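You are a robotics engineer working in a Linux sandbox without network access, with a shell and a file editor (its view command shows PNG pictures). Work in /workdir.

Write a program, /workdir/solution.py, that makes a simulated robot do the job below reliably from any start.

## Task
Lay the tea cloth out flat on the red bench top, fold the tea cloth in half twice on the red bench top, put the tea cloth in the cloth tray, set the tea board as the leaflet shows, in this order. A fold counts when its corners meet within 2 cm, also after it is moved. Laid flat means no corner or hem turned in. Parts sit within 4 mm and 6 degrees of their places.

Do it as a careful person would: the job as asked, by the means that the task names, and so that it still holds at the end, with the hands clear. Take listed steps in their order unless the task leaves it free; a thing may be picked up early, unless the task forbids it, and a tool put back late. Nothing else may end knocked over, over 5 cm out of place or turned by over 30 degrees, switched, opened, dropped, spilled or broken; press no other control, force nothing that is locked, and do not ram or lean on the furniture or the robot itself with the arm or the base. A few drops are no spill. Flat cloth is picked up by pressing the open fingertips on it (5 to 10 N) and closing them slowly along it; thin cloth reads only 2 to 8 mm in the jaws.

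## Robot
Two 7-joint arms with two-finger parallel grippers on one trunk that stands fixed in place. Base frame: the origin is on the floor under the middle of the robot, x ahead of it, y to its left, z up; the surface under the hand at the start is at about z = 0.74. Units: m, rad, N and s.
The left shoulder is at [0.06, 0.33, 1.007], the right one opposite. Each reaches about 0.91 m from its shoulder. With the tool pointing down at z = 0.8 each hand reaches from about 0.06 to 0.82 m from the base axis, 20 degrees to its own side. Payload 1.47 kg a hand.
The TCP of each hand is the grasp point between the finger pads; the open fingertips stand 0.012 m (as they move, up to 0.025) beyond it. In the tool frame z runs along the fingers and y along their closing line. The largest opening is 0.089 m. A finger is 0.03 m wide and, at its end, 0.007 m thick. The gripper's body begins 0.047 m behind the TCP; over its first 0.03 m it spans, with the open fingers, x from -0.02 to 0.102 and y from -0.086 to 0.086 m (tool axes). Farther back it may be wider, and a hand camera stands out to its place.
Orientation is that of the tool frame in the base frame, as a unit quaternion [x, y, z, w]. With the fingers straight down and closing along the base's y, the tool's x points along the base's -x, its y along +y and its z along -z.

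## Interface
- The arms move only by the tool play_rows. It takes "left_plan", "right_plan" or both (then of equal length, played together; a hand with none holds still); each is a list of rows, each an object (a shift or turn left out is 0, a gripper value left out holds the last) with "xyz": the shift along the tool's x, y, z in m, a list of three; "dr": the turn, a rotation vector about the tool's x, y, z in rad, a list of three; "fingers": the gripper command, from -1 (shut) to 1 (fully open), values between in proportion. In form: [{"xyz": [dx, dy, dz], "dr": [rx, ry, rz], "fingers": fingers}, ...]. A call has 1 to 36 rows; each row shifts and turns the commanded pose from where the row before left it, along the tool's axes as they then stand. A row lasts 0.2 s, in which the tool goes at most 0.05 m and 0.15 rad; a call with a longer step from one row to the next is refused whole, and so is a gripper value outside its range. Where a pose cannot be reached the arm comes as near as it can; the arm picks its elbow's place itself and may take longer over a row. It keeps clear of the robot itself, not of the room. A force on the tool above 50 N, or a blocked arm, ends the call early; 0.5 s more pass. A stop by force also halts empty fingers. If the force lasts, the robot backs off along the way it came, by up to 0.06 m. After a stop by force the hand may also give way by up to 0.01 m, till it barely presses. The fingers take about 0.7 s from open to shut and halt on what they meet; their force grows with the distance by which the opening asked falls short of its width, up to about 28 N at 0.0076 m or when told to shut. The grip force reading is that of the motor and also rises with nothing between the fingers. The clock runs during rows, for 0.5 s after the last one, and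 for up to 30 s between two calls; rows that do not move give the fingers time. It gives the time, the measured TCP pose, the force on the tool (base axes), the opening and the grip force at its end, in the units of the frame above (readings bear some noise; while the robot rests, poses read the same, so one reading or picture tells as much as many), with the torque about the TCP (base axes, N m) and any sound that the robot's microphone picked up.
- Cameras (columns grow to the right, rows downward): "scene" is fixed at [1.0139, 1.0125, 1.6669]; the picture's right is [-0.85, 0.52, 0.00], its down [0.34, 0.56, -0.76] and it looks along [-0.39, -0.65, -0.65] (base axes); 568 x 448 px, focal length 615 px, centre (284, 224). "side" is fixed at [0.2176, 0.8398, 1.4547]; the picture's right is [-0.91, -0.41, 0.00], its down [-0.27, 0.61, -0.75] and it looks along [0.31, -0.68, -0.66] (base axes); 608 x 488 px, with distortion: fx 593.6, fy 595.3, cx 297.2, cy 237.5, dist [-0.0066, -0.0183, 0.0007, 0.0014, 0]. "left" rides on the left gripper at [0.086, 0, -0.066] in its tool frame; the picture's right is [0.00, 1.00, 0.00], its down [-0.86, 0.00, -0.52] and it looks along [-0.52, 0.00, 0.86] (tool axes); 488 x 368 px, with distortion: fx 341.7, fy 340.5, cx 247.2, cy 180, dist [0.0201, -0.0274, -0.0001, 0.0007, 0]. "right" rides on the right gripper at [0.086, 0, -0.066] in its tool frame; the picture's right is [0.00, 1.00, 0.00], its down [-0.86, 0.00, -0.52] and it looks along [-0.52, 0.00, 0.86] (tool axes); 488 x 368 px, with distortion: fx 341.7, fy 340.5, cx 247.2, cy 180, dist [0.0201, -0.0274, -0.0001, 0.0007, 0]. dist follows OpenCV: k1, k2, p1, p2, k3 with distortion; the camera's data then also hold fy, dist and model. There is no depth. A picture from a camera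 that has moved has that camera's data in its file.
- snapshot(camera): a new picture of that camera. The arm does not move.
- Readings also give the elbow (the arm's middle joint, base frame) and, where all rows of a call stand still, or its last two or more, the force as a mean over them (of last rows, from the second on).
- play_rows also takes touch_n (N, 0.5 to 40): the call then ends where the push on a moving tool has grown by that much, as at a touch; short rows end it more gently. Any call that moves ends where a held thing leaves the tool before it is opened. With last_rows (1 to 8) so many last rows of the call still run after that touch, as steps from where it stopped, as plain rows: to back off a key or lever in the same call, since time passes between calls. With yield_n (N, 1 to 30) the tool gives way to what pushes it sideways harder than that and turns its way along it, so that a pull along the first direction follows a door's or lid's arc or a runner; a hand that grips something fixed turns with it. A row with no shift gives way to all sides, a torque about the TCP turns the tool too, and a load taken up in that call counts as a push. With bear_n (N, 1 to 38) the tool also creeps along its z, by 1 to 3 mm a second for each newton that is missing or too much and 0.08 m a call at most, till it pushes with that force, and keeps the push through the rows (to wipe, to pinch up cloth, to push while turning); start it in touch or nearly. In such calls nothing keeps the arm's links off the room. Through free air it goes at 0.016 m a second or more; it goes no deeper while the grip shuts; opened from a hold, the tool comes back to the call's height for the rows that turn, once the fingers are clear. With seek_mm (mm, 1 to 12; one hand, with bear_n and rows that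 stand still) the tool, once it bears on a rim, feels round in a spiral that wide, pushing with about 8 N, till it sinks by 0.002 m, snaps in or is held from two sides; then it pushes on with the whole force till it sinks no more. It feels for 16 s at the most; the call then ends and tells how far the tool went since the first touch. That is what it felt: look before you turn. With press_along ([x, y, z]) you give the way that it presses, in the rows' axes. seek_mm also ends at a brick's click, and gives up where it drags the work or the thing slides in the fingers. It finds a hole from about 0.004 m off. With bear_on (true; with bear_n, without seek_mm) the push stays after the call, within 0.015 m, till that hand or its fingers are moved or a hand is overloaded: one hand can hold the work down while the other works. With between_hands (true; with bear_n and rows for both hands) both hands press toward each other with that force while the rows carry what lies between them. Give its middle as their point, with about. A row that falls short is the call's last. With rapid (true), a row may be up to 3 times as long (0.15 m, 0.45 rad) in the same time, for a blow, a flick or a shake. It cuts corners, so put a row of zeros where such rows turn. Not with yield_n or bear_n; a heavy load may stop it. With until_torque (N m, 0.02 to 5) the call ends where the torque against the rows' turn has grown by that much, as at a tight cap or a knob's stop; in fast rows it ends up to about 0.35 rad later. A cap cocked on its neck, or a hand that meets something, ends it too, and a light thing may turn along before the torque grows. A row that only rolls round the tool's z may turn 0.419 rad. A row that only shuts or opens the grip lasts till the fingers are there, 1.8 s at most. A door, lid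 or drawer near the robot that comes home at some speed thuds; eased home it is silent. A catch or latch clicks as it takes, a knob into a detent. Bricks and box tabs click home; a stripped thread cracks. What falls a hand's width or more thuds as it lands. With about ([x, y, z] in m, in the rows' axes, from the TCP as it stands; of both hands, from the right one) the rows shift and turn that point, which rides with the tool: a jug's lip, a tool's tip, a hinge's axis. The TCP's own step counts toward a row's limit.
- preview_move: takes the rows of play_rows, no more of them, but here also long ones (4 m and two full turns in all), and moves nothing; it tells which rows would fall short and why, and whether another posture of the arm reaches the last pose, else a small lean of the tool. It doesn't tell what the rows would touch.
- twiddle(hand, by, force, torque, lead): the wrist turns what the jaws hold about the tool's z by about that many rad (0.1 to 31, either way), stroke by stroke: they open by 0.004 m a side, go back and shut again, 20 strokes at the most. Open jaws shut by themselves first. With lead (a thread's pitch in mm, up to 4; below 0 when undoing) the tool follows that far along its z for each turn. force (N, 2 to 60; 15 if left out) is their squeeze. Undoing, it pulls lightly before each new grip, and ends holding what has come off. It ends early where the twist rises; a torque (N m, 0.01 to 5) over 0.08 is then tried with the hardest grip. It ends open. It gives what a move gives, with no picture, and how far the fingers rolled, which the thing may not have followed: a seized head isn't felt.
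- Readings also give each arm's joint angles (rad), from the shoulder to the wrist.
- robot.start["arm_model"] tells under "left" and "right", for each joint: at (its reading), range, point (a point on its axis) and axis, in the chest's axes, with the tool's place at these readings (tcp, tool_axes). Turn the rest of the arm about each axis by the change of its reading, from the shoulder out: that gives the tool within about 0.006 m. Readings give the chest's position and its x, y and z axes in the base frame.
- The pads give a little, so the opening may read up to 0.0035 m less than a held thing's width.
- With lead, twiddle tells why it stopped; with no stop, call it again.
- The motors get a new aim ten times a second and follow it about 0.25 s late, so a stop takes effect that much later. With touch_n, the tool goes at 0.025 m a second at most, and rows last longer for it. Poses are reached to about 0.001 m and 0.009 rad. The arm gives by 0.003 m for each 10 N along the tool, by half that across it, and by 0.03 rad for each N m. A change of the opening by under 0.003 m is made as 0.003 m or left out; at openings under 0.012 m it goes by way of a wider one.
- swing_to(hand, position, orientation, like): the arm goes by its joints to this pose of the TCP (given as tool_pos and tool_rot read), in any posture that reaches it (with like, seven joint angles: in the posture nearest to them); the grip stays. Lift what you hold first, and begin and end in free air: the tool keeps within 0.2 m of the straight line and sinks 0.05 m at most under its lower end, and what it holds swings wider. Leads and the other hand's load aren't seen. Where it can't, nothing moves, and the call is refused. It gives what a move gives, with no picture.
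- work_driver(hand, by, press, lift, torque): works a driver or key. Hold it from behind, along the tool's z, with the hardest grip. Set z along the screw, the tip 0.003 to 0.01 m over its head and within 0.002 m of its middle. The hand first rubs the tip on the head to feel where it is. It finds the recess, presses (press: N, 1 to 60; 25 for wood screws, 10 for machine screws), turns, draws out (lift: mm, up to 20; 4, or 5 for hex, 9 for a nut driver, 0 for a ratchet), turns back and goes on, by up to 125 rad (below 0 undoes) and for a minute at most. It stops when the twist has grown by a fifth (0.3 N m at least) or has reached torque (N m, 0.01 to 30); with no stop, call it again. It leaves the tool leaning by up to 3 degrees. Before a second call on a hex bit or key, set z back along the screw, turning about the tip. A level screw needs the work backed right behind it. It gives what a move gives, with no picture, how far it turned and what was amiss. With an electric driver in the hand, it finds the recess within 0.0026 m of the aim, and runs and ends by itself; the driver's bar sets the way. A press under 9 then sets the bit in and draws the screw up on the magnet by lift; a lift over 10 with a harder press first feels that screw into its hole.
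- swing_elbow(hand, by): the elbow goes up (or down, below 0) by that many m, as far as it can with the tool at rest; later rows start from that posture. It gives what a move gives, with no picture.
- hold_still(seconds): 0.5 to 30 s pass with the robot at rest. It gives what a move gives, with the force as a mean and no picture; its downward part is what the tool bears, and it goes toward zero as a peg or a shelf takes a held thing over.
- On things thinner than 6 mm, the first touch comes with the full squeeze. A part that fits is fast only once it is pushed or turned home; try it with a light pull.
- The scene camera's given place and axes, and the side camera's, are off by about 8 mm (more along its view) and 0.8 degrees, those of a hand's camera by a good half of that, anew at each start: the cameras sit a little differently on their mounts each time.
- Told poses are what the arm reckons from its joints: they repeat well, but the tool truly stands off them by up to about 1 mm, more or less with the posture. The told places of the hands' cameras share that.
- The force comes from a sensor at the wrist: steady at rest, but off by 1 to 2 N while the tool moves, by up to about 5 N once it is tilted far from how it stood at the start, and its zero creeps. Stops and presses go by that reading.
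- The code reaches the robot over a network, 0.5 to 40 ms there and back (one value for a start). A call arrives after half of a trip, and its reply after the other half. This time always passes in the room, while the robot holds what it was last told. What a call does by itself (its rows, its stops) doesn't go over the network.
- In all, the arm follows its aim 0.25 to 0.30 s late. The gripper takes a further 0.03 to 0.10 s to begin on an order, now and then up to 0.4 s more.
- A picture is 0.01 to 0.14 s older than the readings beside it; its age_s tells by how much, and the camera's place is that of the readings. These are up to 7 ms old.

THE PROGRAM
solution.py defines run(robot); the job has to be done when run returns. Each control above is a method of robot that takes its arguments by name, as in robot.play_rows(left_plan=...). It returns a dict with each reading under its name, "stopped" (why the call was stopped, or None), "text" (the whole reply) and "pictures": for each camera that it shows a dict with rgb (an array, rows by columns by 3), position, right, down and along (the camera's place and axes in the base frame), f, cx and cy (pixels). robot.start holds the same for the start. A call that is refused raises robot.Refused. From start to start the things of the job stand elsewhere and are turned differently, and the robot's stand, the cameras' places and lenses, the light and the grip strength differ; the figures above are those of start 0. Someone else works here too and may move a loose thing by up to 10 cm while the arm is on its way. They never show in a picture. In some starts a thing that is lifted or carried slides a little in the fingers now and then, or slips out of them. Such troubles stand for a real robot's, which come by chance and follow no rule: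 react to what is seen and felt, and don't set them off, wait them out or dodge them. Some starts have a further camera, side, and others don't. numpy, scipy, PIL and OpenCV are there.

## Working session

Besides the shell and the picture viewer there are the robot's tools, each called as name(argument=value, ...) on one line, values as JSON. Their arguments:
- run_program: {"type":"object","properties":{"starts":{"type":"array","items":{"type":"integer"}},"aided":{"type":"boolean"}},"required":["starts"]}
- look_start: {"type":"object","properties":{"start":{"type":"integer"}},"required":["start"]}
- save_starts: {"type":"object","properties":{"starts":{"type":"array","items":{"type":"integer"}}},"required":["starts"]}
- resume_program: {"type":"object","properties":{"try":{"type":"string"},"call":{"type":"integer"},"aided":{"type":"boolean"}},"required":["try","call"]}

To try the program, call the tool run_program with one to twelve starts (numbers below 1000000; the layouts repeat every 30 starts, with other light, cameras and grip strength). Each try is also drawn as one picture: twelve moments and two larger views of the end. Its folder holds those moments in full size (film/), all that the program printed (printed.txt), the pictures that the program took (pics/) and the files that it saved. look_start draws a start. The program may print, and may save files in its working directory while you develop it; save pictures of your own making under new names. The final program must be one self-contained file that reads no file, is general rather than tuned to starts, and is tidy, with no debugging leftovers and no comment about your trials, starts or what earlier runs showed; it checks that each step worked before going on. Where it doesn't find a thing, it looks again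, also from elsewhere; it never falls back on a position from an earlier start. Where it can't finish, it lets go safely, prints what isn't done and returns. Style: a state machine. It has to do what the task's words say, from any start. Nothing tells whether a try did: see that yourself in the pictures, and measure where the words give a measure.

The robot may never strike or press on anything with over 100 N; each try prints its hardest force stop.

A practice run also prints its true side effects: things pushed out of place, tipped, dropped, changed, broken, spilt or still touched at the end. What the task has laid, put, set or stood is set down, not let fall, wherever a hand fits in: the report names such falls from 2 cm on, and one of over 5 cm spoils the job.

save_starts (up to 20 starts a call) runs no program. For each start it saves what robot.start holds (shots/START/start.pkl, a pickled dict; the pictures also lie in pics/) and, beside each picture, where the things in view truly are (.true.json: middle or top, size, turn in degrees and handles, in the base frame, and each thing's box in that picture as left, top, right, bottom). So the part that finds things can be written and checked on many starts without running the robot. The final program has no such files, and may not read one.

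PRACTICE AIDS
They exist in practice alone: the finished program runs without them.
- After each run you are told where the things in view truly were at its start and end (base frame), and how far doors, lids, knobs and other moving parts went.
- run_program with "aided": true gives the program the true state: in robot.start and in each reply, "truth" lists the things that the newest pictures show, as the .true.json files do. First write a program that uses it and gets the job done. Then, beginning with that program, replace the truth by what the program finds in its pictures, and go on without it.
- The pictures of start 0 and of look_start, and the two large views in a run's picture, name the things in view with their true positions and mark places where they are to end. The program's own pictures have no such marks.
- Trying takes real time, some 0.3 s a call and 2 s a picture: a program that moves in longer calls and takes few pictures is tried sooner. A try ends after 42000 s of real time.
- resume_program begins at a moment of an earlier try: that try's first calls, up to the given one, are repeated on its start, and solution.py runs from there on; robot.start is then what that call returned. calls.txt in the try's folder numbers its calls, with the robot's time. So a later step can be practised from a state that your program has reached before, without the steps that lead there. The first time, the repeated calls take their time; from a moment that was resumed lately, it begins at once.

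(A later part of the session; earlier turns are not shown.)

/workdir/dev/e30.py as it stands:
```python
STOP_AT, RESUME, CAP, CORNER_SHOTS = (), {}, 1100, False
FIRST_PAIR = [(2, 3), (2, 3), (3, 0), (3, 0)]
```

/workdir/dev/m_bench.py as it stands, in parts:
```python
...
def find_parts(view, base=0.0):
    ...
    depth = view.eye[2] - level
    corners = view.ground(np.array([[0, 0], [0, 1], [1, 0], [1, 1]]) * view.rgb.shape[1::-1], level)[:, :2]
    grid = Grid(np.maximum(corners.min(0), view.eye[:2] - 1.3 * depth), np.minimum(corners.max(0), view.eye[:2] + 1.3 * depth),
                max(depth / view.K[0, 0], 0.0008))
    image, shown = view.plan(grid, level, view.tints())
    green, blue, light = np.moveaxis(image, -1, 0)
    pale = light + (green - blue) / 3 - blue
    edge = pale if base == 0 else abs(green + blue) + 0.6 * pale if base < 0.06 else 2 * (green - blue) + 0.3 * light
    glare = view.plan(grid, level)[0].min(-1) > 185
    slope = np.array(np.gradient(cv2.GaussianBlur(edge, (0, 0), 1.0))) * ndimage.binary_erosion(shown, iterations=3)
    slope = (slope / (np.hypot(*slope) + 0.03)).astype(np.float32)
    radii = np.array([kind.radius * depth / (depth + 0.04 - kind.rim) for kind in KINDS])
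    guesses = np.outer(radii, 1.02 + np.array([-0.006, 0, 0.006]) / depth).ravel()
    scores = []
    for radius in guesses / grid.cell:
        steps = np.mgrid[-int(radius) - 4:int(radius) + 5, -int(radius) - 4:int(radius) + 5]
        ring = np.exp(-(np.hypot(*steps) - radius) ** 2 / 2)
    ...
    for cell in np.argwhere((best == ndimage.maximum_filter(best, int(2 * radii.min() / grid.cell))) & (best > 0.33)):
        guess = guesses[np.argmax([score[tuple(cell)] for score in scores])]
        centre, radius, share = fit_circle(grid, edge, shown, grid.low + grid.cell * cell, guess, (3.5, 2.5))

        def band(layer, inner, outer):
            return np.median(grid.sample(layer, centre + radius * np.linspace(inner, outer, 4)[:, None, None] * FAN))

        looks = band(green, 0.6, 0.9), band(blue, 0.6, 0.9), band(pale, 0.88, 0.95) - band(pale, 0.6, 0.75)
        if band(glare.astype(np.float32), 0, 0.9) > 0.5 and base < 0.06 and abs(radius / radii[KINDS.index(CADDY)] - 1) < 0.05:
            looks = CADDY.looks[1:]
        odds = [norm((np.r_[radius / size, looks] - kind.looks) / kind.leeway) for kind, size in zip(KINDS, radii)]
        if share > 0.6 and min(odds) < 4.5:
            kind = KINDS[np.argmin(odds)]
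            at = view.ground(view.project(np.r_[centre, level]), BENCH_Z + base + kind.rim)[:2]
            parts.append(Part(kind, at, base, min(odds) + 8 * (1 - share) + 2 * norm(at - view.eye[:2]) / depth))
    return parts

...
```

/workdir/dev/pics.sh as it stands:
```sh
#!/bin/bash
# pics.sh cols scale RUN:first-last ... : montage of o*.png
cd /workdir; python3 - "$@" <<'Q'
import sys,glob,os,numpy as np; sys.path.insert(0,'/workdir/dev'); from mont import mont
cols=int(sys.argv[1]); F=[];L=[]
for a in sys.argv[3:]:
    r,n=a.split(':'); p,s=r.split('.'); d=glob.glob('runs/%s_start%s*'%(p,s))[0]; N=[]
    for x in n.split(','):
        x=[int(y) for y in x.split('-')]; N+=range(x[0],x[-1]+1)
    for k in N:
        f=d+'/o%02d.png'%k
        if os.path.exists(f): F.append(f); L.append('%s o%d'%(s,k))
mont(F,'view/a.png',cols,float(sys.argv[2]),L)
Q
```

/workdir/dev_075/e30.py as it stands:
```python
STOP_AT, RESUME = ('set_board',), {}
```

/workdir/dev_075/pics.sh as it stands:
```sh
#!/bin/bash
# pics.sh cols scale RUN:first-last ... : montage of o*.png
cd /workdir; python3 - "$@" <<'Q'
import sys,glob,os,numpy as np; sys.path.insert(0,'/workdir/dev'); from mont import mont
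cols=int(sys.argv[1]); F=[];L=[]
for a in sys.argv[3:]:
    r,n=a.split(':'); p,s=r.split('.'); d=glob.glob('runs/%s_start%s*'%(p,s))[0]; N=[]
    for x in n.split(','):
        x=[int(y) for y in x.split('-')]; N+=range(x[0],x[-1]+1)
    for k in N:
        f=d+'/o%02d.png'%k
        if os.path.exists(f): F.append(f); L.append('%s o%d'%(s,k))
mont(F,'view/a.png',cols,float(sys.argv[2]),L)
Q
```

```bash
cd /workdir; sed -i 's/glare = view.plan(grid, level)\[0\].min(-1) > 185/glare = (view.plan(grid, level)[0][..., 0] > 245).astype(np.float32)/; s/band(glare.astype(np.float32), 0, 0.9)/band(glare, 0, 0.9)/' dev/m_bench.py
for d in runs/07[56]_* runs/083_*; do if grep -q "> fold" $d/log.txt; then echo ${d:5}; sed -n '/> fold/,/> survey/p' $d/log.txt | grep "max2d\|chord\|TROUBLE\|^loose" | sed 's/loose.*\[\[/L/; s/top .*//' | cut -c1-110 | grep -v "^L" | head -6; fi; done
```

```text
075_start180
raised max2d 297 max3d 297 [[-10 145 4] [9 -148 2] [8 -147 1] [-7 149 2]] 
chord .06274453557224409 depth .01870358929630168 length .29065179899275567
      max2d 22 max3d 22 [[4 4 3] [-3 0 5] [-6 -11 7] [6 7 2]] 
      max2d 22 max3d 22 [[4 4 3] [-3 0 5] [-6 -11 7] [6 7 2]] 
over tray max2d 28 max3d 28 [[11 10 9] [2 4 11] [-2 -7 13] [-11 -7 7]] 
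      max2d 28 max3d 28 [[10 10 8] [2 4 10] [-1 -7 13] [-11 -8 7]] 
075_start181
raised max2d 296 max3d 296 [[6 -145 1] [-9 144 1] [-7 148 1] [10 -148 1]] 
chord .06495769621381595 depth .0201801332535112 length .2887427968656998
      max2d 21 max3d 24 [[-8 -3 8] [6 5 2] [8 7 1] [-6 -9 12]] 
      max2d 21 max3d 24 [[-8 -3 8] [6 5 2] [8 7 1] [-6 -9 12]] 
over tray max2d 7 max3d 14 [[-3 1 15] [1 0 8] [2 2 6] [1 -5 18]] 
      max2d 7 max3d 13 [[-4 1 14] [1 0 8] [2 2 6] [0 -5 17]] 
075_start182
raised max2d 298 max3d 298 [[-8 147 1] [10 -149 6] [5 -146 6] [-8 148 3]] 
chord .06553617387617502 depth .015374456428335567 length .2864356781313198
      max2d 13 max3d 14 [[2 3 1] [-2 -8 9] [-3 1 8] [2 5 2]] 
      max2d 13 max3d 14 [[2 3 1] [-2 -8 9] [-3 1 8] [2 5 2]] 
over tray max2d 8 max3d 9 [[0 2 6] [-4 -3 13] [1 3 13] [2 0 8]] 
      max2d 8 max3d 10 [[0 2 6] [-3 -4 13] [1 3 13] [2 0 8]] 
075_start185
raised max2d 296 max3d 296 [[3 -146 6] [11 -148 1] [-6 148 1] [-7 147 4]] 
chord .06415547200739882 depth .0226345434882626 length .29335031183943183
TROUBLE the folds are not clean [.347 .068 .989] [ .401 -.459  1.081]
raised max2d 297 max3d 297 [[-7 150 1] [-9 144 10] [6 -148 4] [9 -146 3]] 
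chord .06900753820822886 depth .008513308267094639 length .2788431436829029
      max2d 25 max3d 25 [[3 9 1] [1 6 4] [-2 1 4] [-3 -15 5]] 
075_start195
raised max2d 298 max3d 298 [[-12 148 8] [10 -148 9] [10 -148 1] [-8 148 1]] 
chord .062266698152453566 depth .020417665732955288 length .2930464460792891
      max2d 13 max3d 14 [[4 1 3] [-3 4 1] [-6 -6 6] [6 0 1]] 
      max2d 13 max3d 14 [[4 1 3] [-3 4 1] [-6 -6 6] [6 0 1]] 
over tray max2d 14 max3d 14 [[1 -2 8] [1 8 9] [-1 0 11] [0 -6 6]] 
      max2d 14 max3d 14 [[1 -1 8] [1 8 9] [-2 0 11] [1 -6 6]] 
075_start198
TROUBLE the left hand fell short [.566 .08  .796] [ .552 -.19   .777]
TROUBLE in let_go the left hand fell short
TROUBLE in let_go the left hand fell short
TROUBLE in let_go the left hand fell short
TROUBLE the left hand fell short [.384 .093 .809] [ .666 -.01   .785]
TROUBLE in let_go the right hand fell short
075_start199
raised max2d 299 max3d 299 [[10 -148 2] [-11 147 2] [-9 150 2] [12 -148 1]] 
raised max2d 299 max3d 299 [[9 -149 2] [-12 147 2] [-10 150 2] [15 -148 1]] 
raised max2d 299 max3d 299 [[9 -149 2] [-13 147 2] [-11 150 2] [14 -148 1]] 
TROUBLE the short side was not taken whole [ .461 -.126  .809] [ .438 -.265  .786]
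TROUBLE the left hand fell short [.692 .019 .921] [ .469 -.268  .946]
TROUBLE in let_go the left hand fell short
075_start206
raised max2d 296 max3d 296 [[-7 148 1] [-12 147 3] [7 -146 4] [10 -148 1]] 
chord .0584547744599446 depth .01882862182328081 length .28971613765622384
TROUBLE the folds are not clean [ .343 -.028  .99 ] [ .401 -.549  1.078]
076_start217
raised max2d 294 max3d 294 [[-7 146 11] [4 -144 5] [7 -148 4] [-5 146 8]] 
chord .06696574196553026 depth .0322106937621485 length .2940037097736877
      max2d 12 max3d 12 [[-1 -4 5] [1 7 3] [-1 3 5] [0 -5 3]] 
      max2d 12 max3d 12 [[-1 -4 5] [1 7 3] [-1 3 5] [0 -5 3]] 
over tray max2d 13 max3d 13 [[6 0 8] [-5 -2 6] [-7 0 6] [5 3 7]] 
      max2d 13 max3d 13 [[6 0 9] [-4 -2 6] [-7 0 7] [6 3 7]] 
076_start218
raised max2d 298 max3d 298 [[8 -148 4] [-12 145 5] [-12 149 1] [14 -145 3]] 
raised max2d 297 max3d 297 [[10 -148 4] [-13 144 5] [-13 148 1] [15 -145 2]] 
raised max2d 296 max3d 296 [[10 -147 4] [-14 144 5] [-14 148 1] [16 -144 3]] 
TROUBLE the short side was not taken whole [ .445 -.064  .814] [ .419 -.204  .783] call 497
076_start220
raised max2d 298 max3d 298 [[-10 150 1] [-13 145 3] [11 -147 5] [13 -147 4]] 
chord .058583224324331 depth .02217297819856502 length .2868375577303946
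      max2d 15 max3d 22 [[4 6 1] [3 5 4] [-4 -3 15] [-4 -7 17]] 
      max2d 15 max3d 22 [[4 6 1] [3 5 4] [-4 -3 15] [-4 -7 17]] 
over tray max2d 14 max3d 22 [[3 3 6] [3 3 9] [2 -1 23] [-8 -6 23]] 
      max2d 14 max3d 20 [[2 3 6] [3 3 9] [1 0 23] [-8 -5 22]] 
076_start223
raised max2d 300 max3d 300 [[10 -149 4] [13 -146 1] [-8 150 1] [-13 144 13]] 
chord .06909447683256548 depth .013513658225174294 length .27671114694008875
      max2d 20 max3d 20 [[-1 4 8] [-1 -13 5] [2 7 2] [-2 4 7]] 
      max2d 20 max3d 20 [[-1 4 8] [-1 -13 5] [2 7 2] [-2 4 7]] 
over tray max2d 105 max3d 105 [[25 17 11] [17 0 13] [-68 -29 1] [25 14 10]] 
raised max2d 298 max3d 298 [[-10 150 3] [-11 146 3] [9 -148 3] [12 -148 1]] 
076_start224
raised max2d 300 max3d 300 [[5 -148 1] [11 -149 1] [-6 147 1] [-10 150 1]] 
chord .06558550096248905 depth .03509401832164083 length .2992513694278729
      max2d 8 max3d 11 [[-3 3 9] [-1 -5 9] [4 -1 1] [-1 2 1]] 
      max2d 8 max3d 11 [[-3 3 9] [-1 -5 9] [4 -1 1] [-1 2 1]] 
TROUBLE the pinch holds no cloth [.413 .096 .782] [ .401 -.548  1.079] call 441
076_start227
raised max2d 299 max3d 299 [[9 -148 5] [-9 146 3] [-10 150 2] [11 -148 1]] 
chord .061958911899622646 depth .027630072346184448 length .2912748708380068
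TROUBLE the folds are not clean [.354 .157 1.03 ] [ .4   -.548  1.079] call 508
083_start241
raised max2d 295 max3d 295 [[12 -146 1] [10 -145 2] [-13 143 10] [-10 148 1]] 
chord .064 depth .013 length .277
      max2d 15 max3d 22 [[-3 -9 18] [-1 2 16] [2 1 5] [2 5 1]] 
      max2d 15 max3d 22 [[-3 -9 18] [-1 2 16] [2 1 5] [2 5 1]] 
      max2d 10 max3d 17 [[1 -5 22] [1 2 20] [2 5 10] [-4 -1 6]] 
083_start250
raised max2d 296 max3d 296 [[-14 147 2] [10 -145 3] [15 -148 1] [-11 146 1]] 
chord .070 depth .014 length .277
      max2d 4 max3d 7 [[0 -1 2] [-2 1 4] [-1 2 6] [2 -2 1]] 
      max2d 4 max3d 7 [[0 -1 2] [-2 1 4] [-1 2 6] [2 -2 1]] 
      max2d 23 max3d 23 [[4 0 6] [-9 3 6] [-6 5 8] [12 -7 6]] 
083_start251
raised max2d 297 max3d 297 [[-12 146 6] [10 -146 10] [9 -148 1] [-8 148 1]] 
chord .068 depth .033 length .293
      max2d 39 max3d 39 [[-7 10 6] [19 -19 4] [-11 -3 4] [-3 12 1]] 
      max2d 39 max3d 39 [[-7 10 6] [19 -19 4] [-11 -3 4] [-3 12 1]] 
      max2d 43 max3d 43 [[15 3 6] [6 2 8] [7 4 22] [-26 -9 6]] 
083_start255
raised max2d 297 max3d 297 [[-11 148 1] [-13 147 3] [10 -148 2] [14 -148 1]] 
chord .064 depth .020 length .284
      max2d 12 max3d 19 [[2 -4 1] [1 -3 3] [-1 8 14] [-3 -2 19]] 
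      max2d 12 max3d 19 [[2 -4 1] [1 -3 3] [-1 8 14] [-3 -2 19]] 
      max2d 19 max3d 24 [[-3 -6 7] [-1 -2 9] [4 12 21] [-1 -3 25]] 
083_start261
raised max2d 300 max3d 300 [[-12 146 7] [11 -149 3] [10 -148 1] [-10 150 1]] 
chord .069 depth .030 length .293
      max2d 14 max3d 15 [[0 -5 4] [0 9 8] [-2 -2 11] [3 -2 1]] 
      max2d 14 max3d 15 [[0 -5 4] [0 9 8] [-2 -2 11] [3 -2 1]] 
      max2d 17 max3d 18 [[3 -1 9] [-7 1 13] [-4 5 12] [9 -4 6]] 
```

```bash
cd /workdir; dev/pics.sh 7 0.62 083.251:14-20 083.250:9-15 083.255:8-14 083.261:5-11
```

```text
(no output)
```

View /workdir/view/a.png

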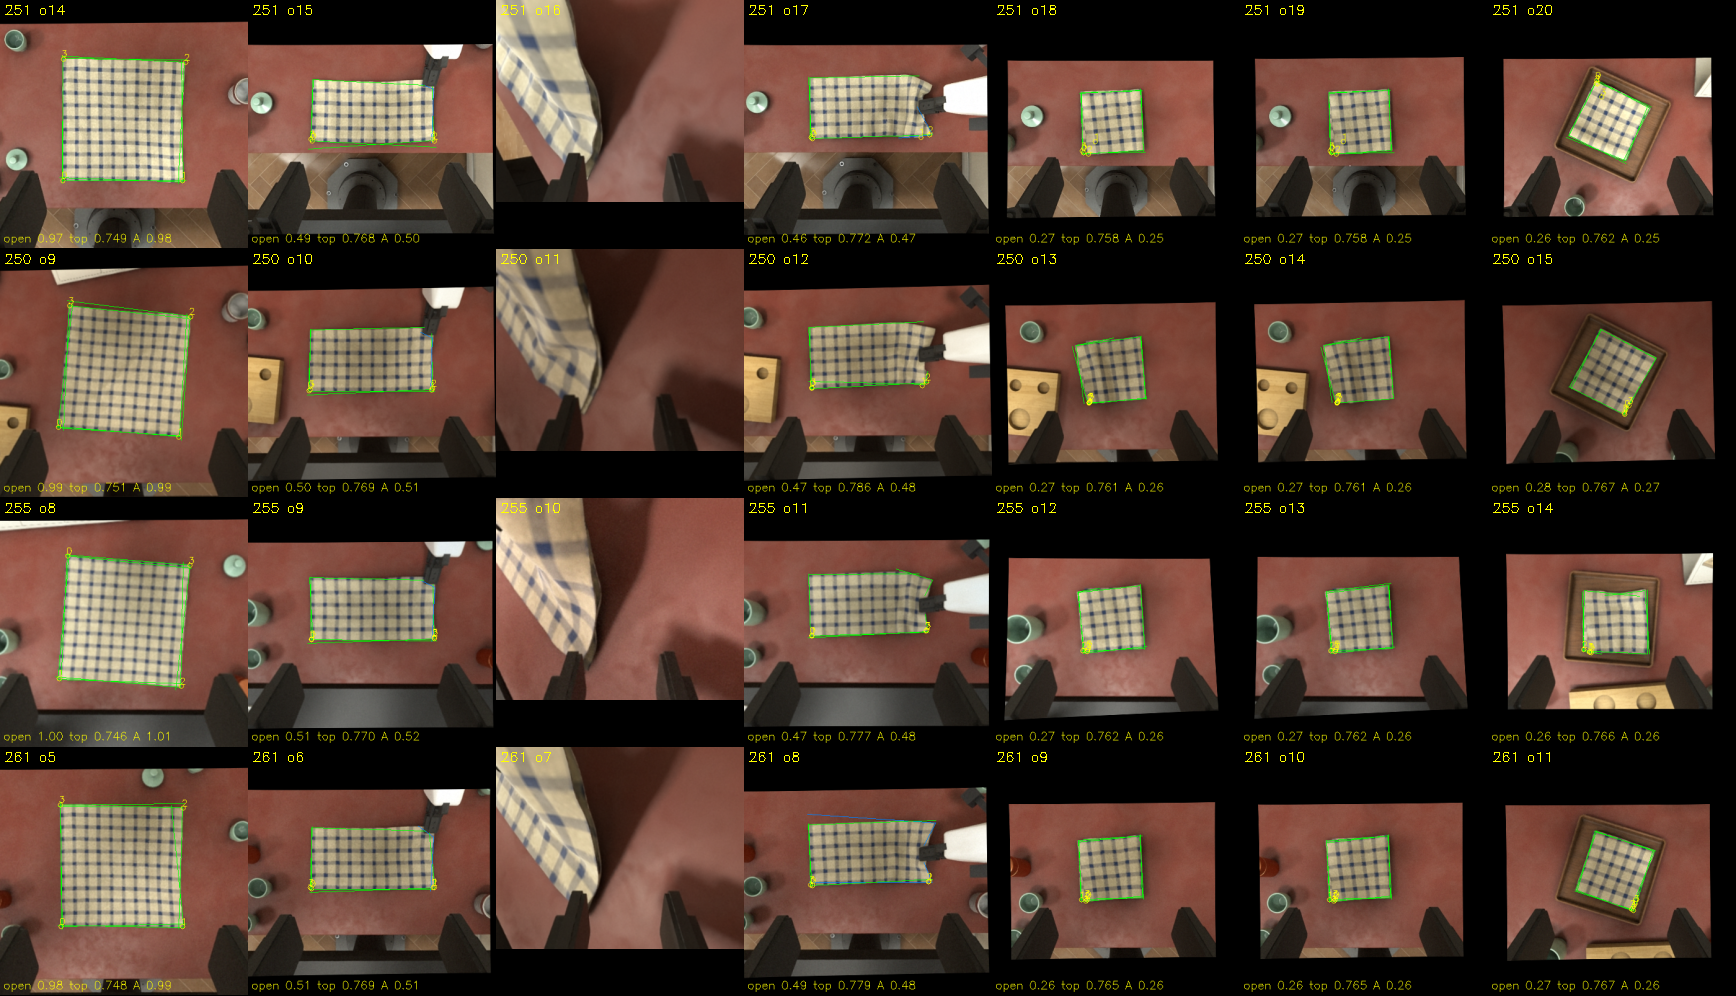

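```bash
cd /workdir
cat dev/hems.py; ls runs/07[56]_*/sight*.pkl runs/083_*/sight*.pkl | wc -l
```

```text
import sys,re; sys.path.insert(0,'/workdir/dev'); from lib import *
exec(src())
def judge_sights(pat='runs/07[4-6]_*'):
    for d in sorted(glob.glob(pat)):
        last=None; st=sorted(glob.glob(d+'/state*.pkl'),key=lambda f:float(f.split('state')[-1][:-4]))
        if not os.path.exists(d+'/log.txt') or len(st)<2: continue
        B=pickle.load(open(st[-1],'rb'))[4]
        for l in open(d+'/log.txt'):
            if l.startswith('>'): last=l.split()[1]
            m=re.match(r'\s+o(\d+) sides',l)
            if m and last=='judge' and os.path.exists(d+'/sight%02d.pkl'%int(m[1])): yield d,int(m[1]),B
def load(d,k,B):
    D,low,t=pickle.load(open(d+'/sight%02d.pkl'%k,'rb'))
    v=View.__new__(View); v.__dict__.update(D); G=Grid(low,low+.6,.0015)
    b=Bench(None); b.__dict__.update({k:(Box(*x[1:]) if isinstance(x,tuple) and x[0]=='Box' else x) for k,x in B.items()})
    b.loose=[Part([k for k in KINDS if k.name==x[1]][0],*x[2:]) for x in B['loose']]
    return v,G,Sight(v,G,b.open_cells(G),.002),(t[0] if t else None)
689
```

```bash
cd /workdir && wc -l dev/m_*.py dev/x_dbg.py dev/e30.py dev/head* && cat dev/mk.sh && cat dev/m_job.py
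```

```text
   129 dev/m_arm.py
   320 dev/m_bench.py
   746 dev/m_cloth.py
   147 dev/m_geo.py
   210 dev/m_job.py
   269 dev/m_parts.py
   101 dev/m_view.py
   138 dev/x_dbg.py
     2 dev/e30.py
    11 dev/head.py
  2073 total
#!/bin/bash
cd /workdir/dev; cat head.py m_geo.py m_arm.py m_view.py m_bench.py m_parts.py m_cloth.py m_job.py x_dbg.py "$@" > ../solution.py; python3 -m py_compile ../solution.py && rm -rf ../__pycache__
python3 /workdir/dev/names.py
class Job:
    """The state machine. Each state is a method that returns the name of the next one."""

    STEPS = ("lay the cloth flat", "fold the cloth twice", "put the cloth in the tray", "set the tea board")
    STATES = {  # how often a state may be entered, and the state that follows if it goes wrong
        "wake": (3, "wake"), "clear": (30, "survey"), "survey": (20, "survey"), "shift_heap": (3, "survey"),
        "judge": (70, "survey"), "take_up": (9, "judge"), "hang": (36, "judge"), "open_kite": (30, "judge"),
        "slide_heap": (10, "judge"), "draw_hem": (24, "judge"), "lay_anew": (14, "judge"), "turn_over": (8, "judge"), "smooth": (36, "judge"), "fold": (7, "judge"),
        "stow": (7, "survey"), "judge_tray": (10, "survey"), "set_board": (40, "survey")}

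    def __init__(self, robot):
        self.arms = Arms(robot)
        self.bench = Bench(self.arms)
        self.parts = Parts(self.arms, self.bench)
        self.spreader = Spreader(self.arms, self.bench)
        self.folder = Folder(self.arms, self.bench)
        self.done, self.tries = 0, Counter()
        self.cloth_at = self.sight = self.holder = self.length = None
        self.lately = Counter()

    def work(self):
        state = "wake"
        state = dbg(restore, self, state)
        while state:
            dbg(enter, self, state)
            most, fallback = self.STATES[state]
            self.tries[state] += 1
            self.lately[state] += 1
            if self.tries[state] > most:
                break
            try:
                state = getattr(self, state)()
            except (Trouble, ValueError) as trouble:
                print("%s: %s" % (state, trouble))
                dbg(trouble_log, self, trouble)
                self.let_go()
                state = fallback
        self.let_go()
        if self.done < len(self.STEPS):
            print("Not done: " + ", ".join(self.STEPS[self.done:]))

    def let_go(self):
        """Frees both hands and takes them to their places of rest."""
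        for _ in range(3):
            try:
                if self.bench.zone is not None:
                    self.spreader.let_go()
                self.arms.park(HANDS)
                return
            except Trouble as trouble:
                dbg(log, "TROUBLE in let_go", trouble)
                print("letting go: %s" % trouble)
                self.arms.untangle()

    def wake(self):
        for hand in HANDS:
            self.arms.swing(hand, HOME[hand])
        self.bench.survey()
        self.bench.calibrate()
        self.bench.choose_zone()
        dbg(log, "zone", self.bench.zone, "near", self.bench.near, "far", self.bench.far, "parts", len(self.bench.loose))
        return "clear"

    def survey(self):
        self.bench.survey()
        return "set_board" if self.done >= 3 else "clear"

    def clear(self):
        """Moves one part out of the way of the cloth."""
        bench = self.bench

        def cost(places):
            return (norm(places - part.at) + 0.4 * (reach("left", places) > 0.68) + 9 * (bench.tray.distance(places) < 0.1)
                    + np.where(bench.out_of_way(places) > 0.012, 0, np.inf))

        blocking = sorted((part for part in bench.loose if bench.out_of_way(part.at) < 0), key=lambda part: -bench.out_of_way(part.at))
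        for part in blocking:
            if self.parts.move_aside(part, cost):
                return "clear"
        for hand in HANDS:
            self.parts.retire(hand)
        self.cloth_at = bench.heap_middle()
        if self.cloth_at is None:
            return "judge_tray"
        bench.clutter &= ~bench.heap
        hidden = len(bench.loose) < len(SEATS) and not self.tries["take_up"] and not self.tries["shift_heap"]
        return "shift_heap" if blocking or hidden else "judge"

    def shift_heap(self):
        """Takes the cloth off parts that it hides or hems in."""
        bench, sight = self.bench, self.spreader.look("left", self.cloth_at, 0.45)
        places = bench.zone + np.mgrid[-0.1:0.11:0.02, -0.2:0.21:0.02].reshape(2, -1).T
        others = np.array([part.at for part in bench.loose] + [sight.centre])
        room = np.min([norm(places[:, None] - others).min(1), bench.inset(places) + 0.04]
                      + [box.distance(places) + 0.04 for box in (bench.board, bench.tray, bench.leaflet)], axis=0)
        self.spreader.set_heap(self.spreader.take_up(sight, 0), places[np.argmax(room)])
        return "survey"

    def judge(self):
        """Looks how the cloth lies, and picks the means to get it flat."""
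        sight = self.sight = self.spreader.look("left", self.cloth_at, 0.53)
        self.arms.park(["left"])
        self.cloth_at, lately = sight.centre, self.lately
        if self.done == 2 and sight.is_stack():
            return "stow"
        self.done = int(sight.is_flat())
        if self.done:
            return "fold"
        if sight.open_share() > 0.8 and sight.cuts.max() < 0.035 and norm(sight.centre - self.bench.zone) < 0.08:
            if lately["smooth"] < 2 + (sight.open_share() > 0.9) + (sight.cuts.max() < BLUNT):
                return "smooth"
            if sight.open_share() > 0.93 and sight.cuts.max() > BLUNT and lately["turn_over"] < 2:
                return "turn_over"
        hem = sight.best_hem()
        if hem and lately["lay_anew"] < 3 and self.spreader.hem_grips([corner.at for corner in hem], sight.centre, 0.008)[0] < 2.5:
            return "lay_anew"
        if norm(sight.centre - self.bench.zone) > 0.08 and not lately["slide_heap"] and not lately["draw_hem"]:
            return "slide_heap"
        return "draw_hem" if lately["draw_hem"] < 4 else "take_up"

    def slide_heap(self):
        if not self.spreader.slide_heap(self.sight):
            return "draw_hem"
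        self.cloth_at = self.bench.zone
        return "judge"

    def draw_hem(self):
        if not self.spreader.draw_hem(self.sight):
            return "take_up"
        self.cloth_at = self.bench.zone
        return "judge"

    def take_up(self):
        self.lately.clear()
        self.done, self.length, self.cloth_at = 0, 0.0, self.bench.zone
        self.holder = self.spreader.take_up(self.sight, 2.4 * self.tries["take_up"])
        return "hang"

    def hang(self):
        """Passes the cloth from hand to hand by its lowest tip, till it hangs from a corner."""
        tip = self.spreader.hanging_tip(self.holder, 0.43 if self.length else 0.35)
        self.length = -tip[2]
        if self.length > 0.315:
            return "open_kite"
        self.holder = self.spreader.take_tip(self.holder, tip)
        return "hang"

    def open_kite(self):
        before = self.lately["open_kite"] - 1
        if before == 3:
            raise Trouble("the cloth does not open from this corner")
        opened = self.spreader.open_kite(self.holder, self.length, PI * (before % 2), 0.1 if before < 2 else 0)
        return "judge" if opened else "open_kite"

    def lay_anew(self):
        self.lately["smooth"], self.cloth_at = 0, self.bench.zone
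        self.spreader.lay_anew([corner.at for corner in self.sight.best_hem()], self.sight.centre)
        return "judge"

    def turn_over(self):
        self.lately["smooth"], self.cloth_at = 0, self.bench.zone
        self.spreader.turn_over(self.sight)
        return "judge"

    def smooth(self):
        self.spreader.smooth(self.sight)
        return "judge"

    def fold(self):
        self.lately.clear()
        self.cloth_at = self.folder.fold_second(self.folder.fold_first(self.sight))
        sight = self.folder.look("left", self.cloth_at, 0.35, 0.008)
        dbg(corner_shots, self, sight, "bench")
        if not sight.is_stack():
            raise Trouble("the folds are not clean")
        self.done = 2
        return "stow"

    def stow(self):
        self.bench.find_tray()
        self.folder.stow(self.folder.look("left", self.cloth_at, 0.35, 0.008))
        return "judge_tray"

    def judge_tray(self):
        """Looks whether the cloth lies in the tray as it was folded; if not, it is taken out again."""
        tray = self.bench.tray
        self.sight = self.folder.look("left", tray.centre, 0.35, 0.013, tray)
        dbg(corner_shots, self, self.sight, "tray")
        self.arms.park(["left"])
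        if self.done < 2 or not self.sight.is_stack() or tray.distance(self.sight.edge).max() > 0:
            return "take_up"
        self.done = 3
        return "survey"

    def set_board(self):
        """Checks the board, and brings the next part of the leaflet nearer to it or sets it."""
        bench = self.bench
        view = self.parts.review_board()
        seat = next((seat for seat in SEATS if seat not in bench.seated), None)
        if seat is None:
            self.done = 4
            return None
        bench.loose = [part for part in bench.loose if not part.base]
        bench.loose += self.parts.strays(view, seat)
        parts = sorted((part for part in bench.loose if part.kind is seat.kind), key=lambda part: (-part.base, norm(part.at - bench.board.centre)))
        if not parts:
            raise Trouble("the %s is not in view" % seat.kind.name)
        if not self.parts.bring_near(parts[0], seat):
            self.parts.seat(parts[0], seat)
        return "set_board"
```

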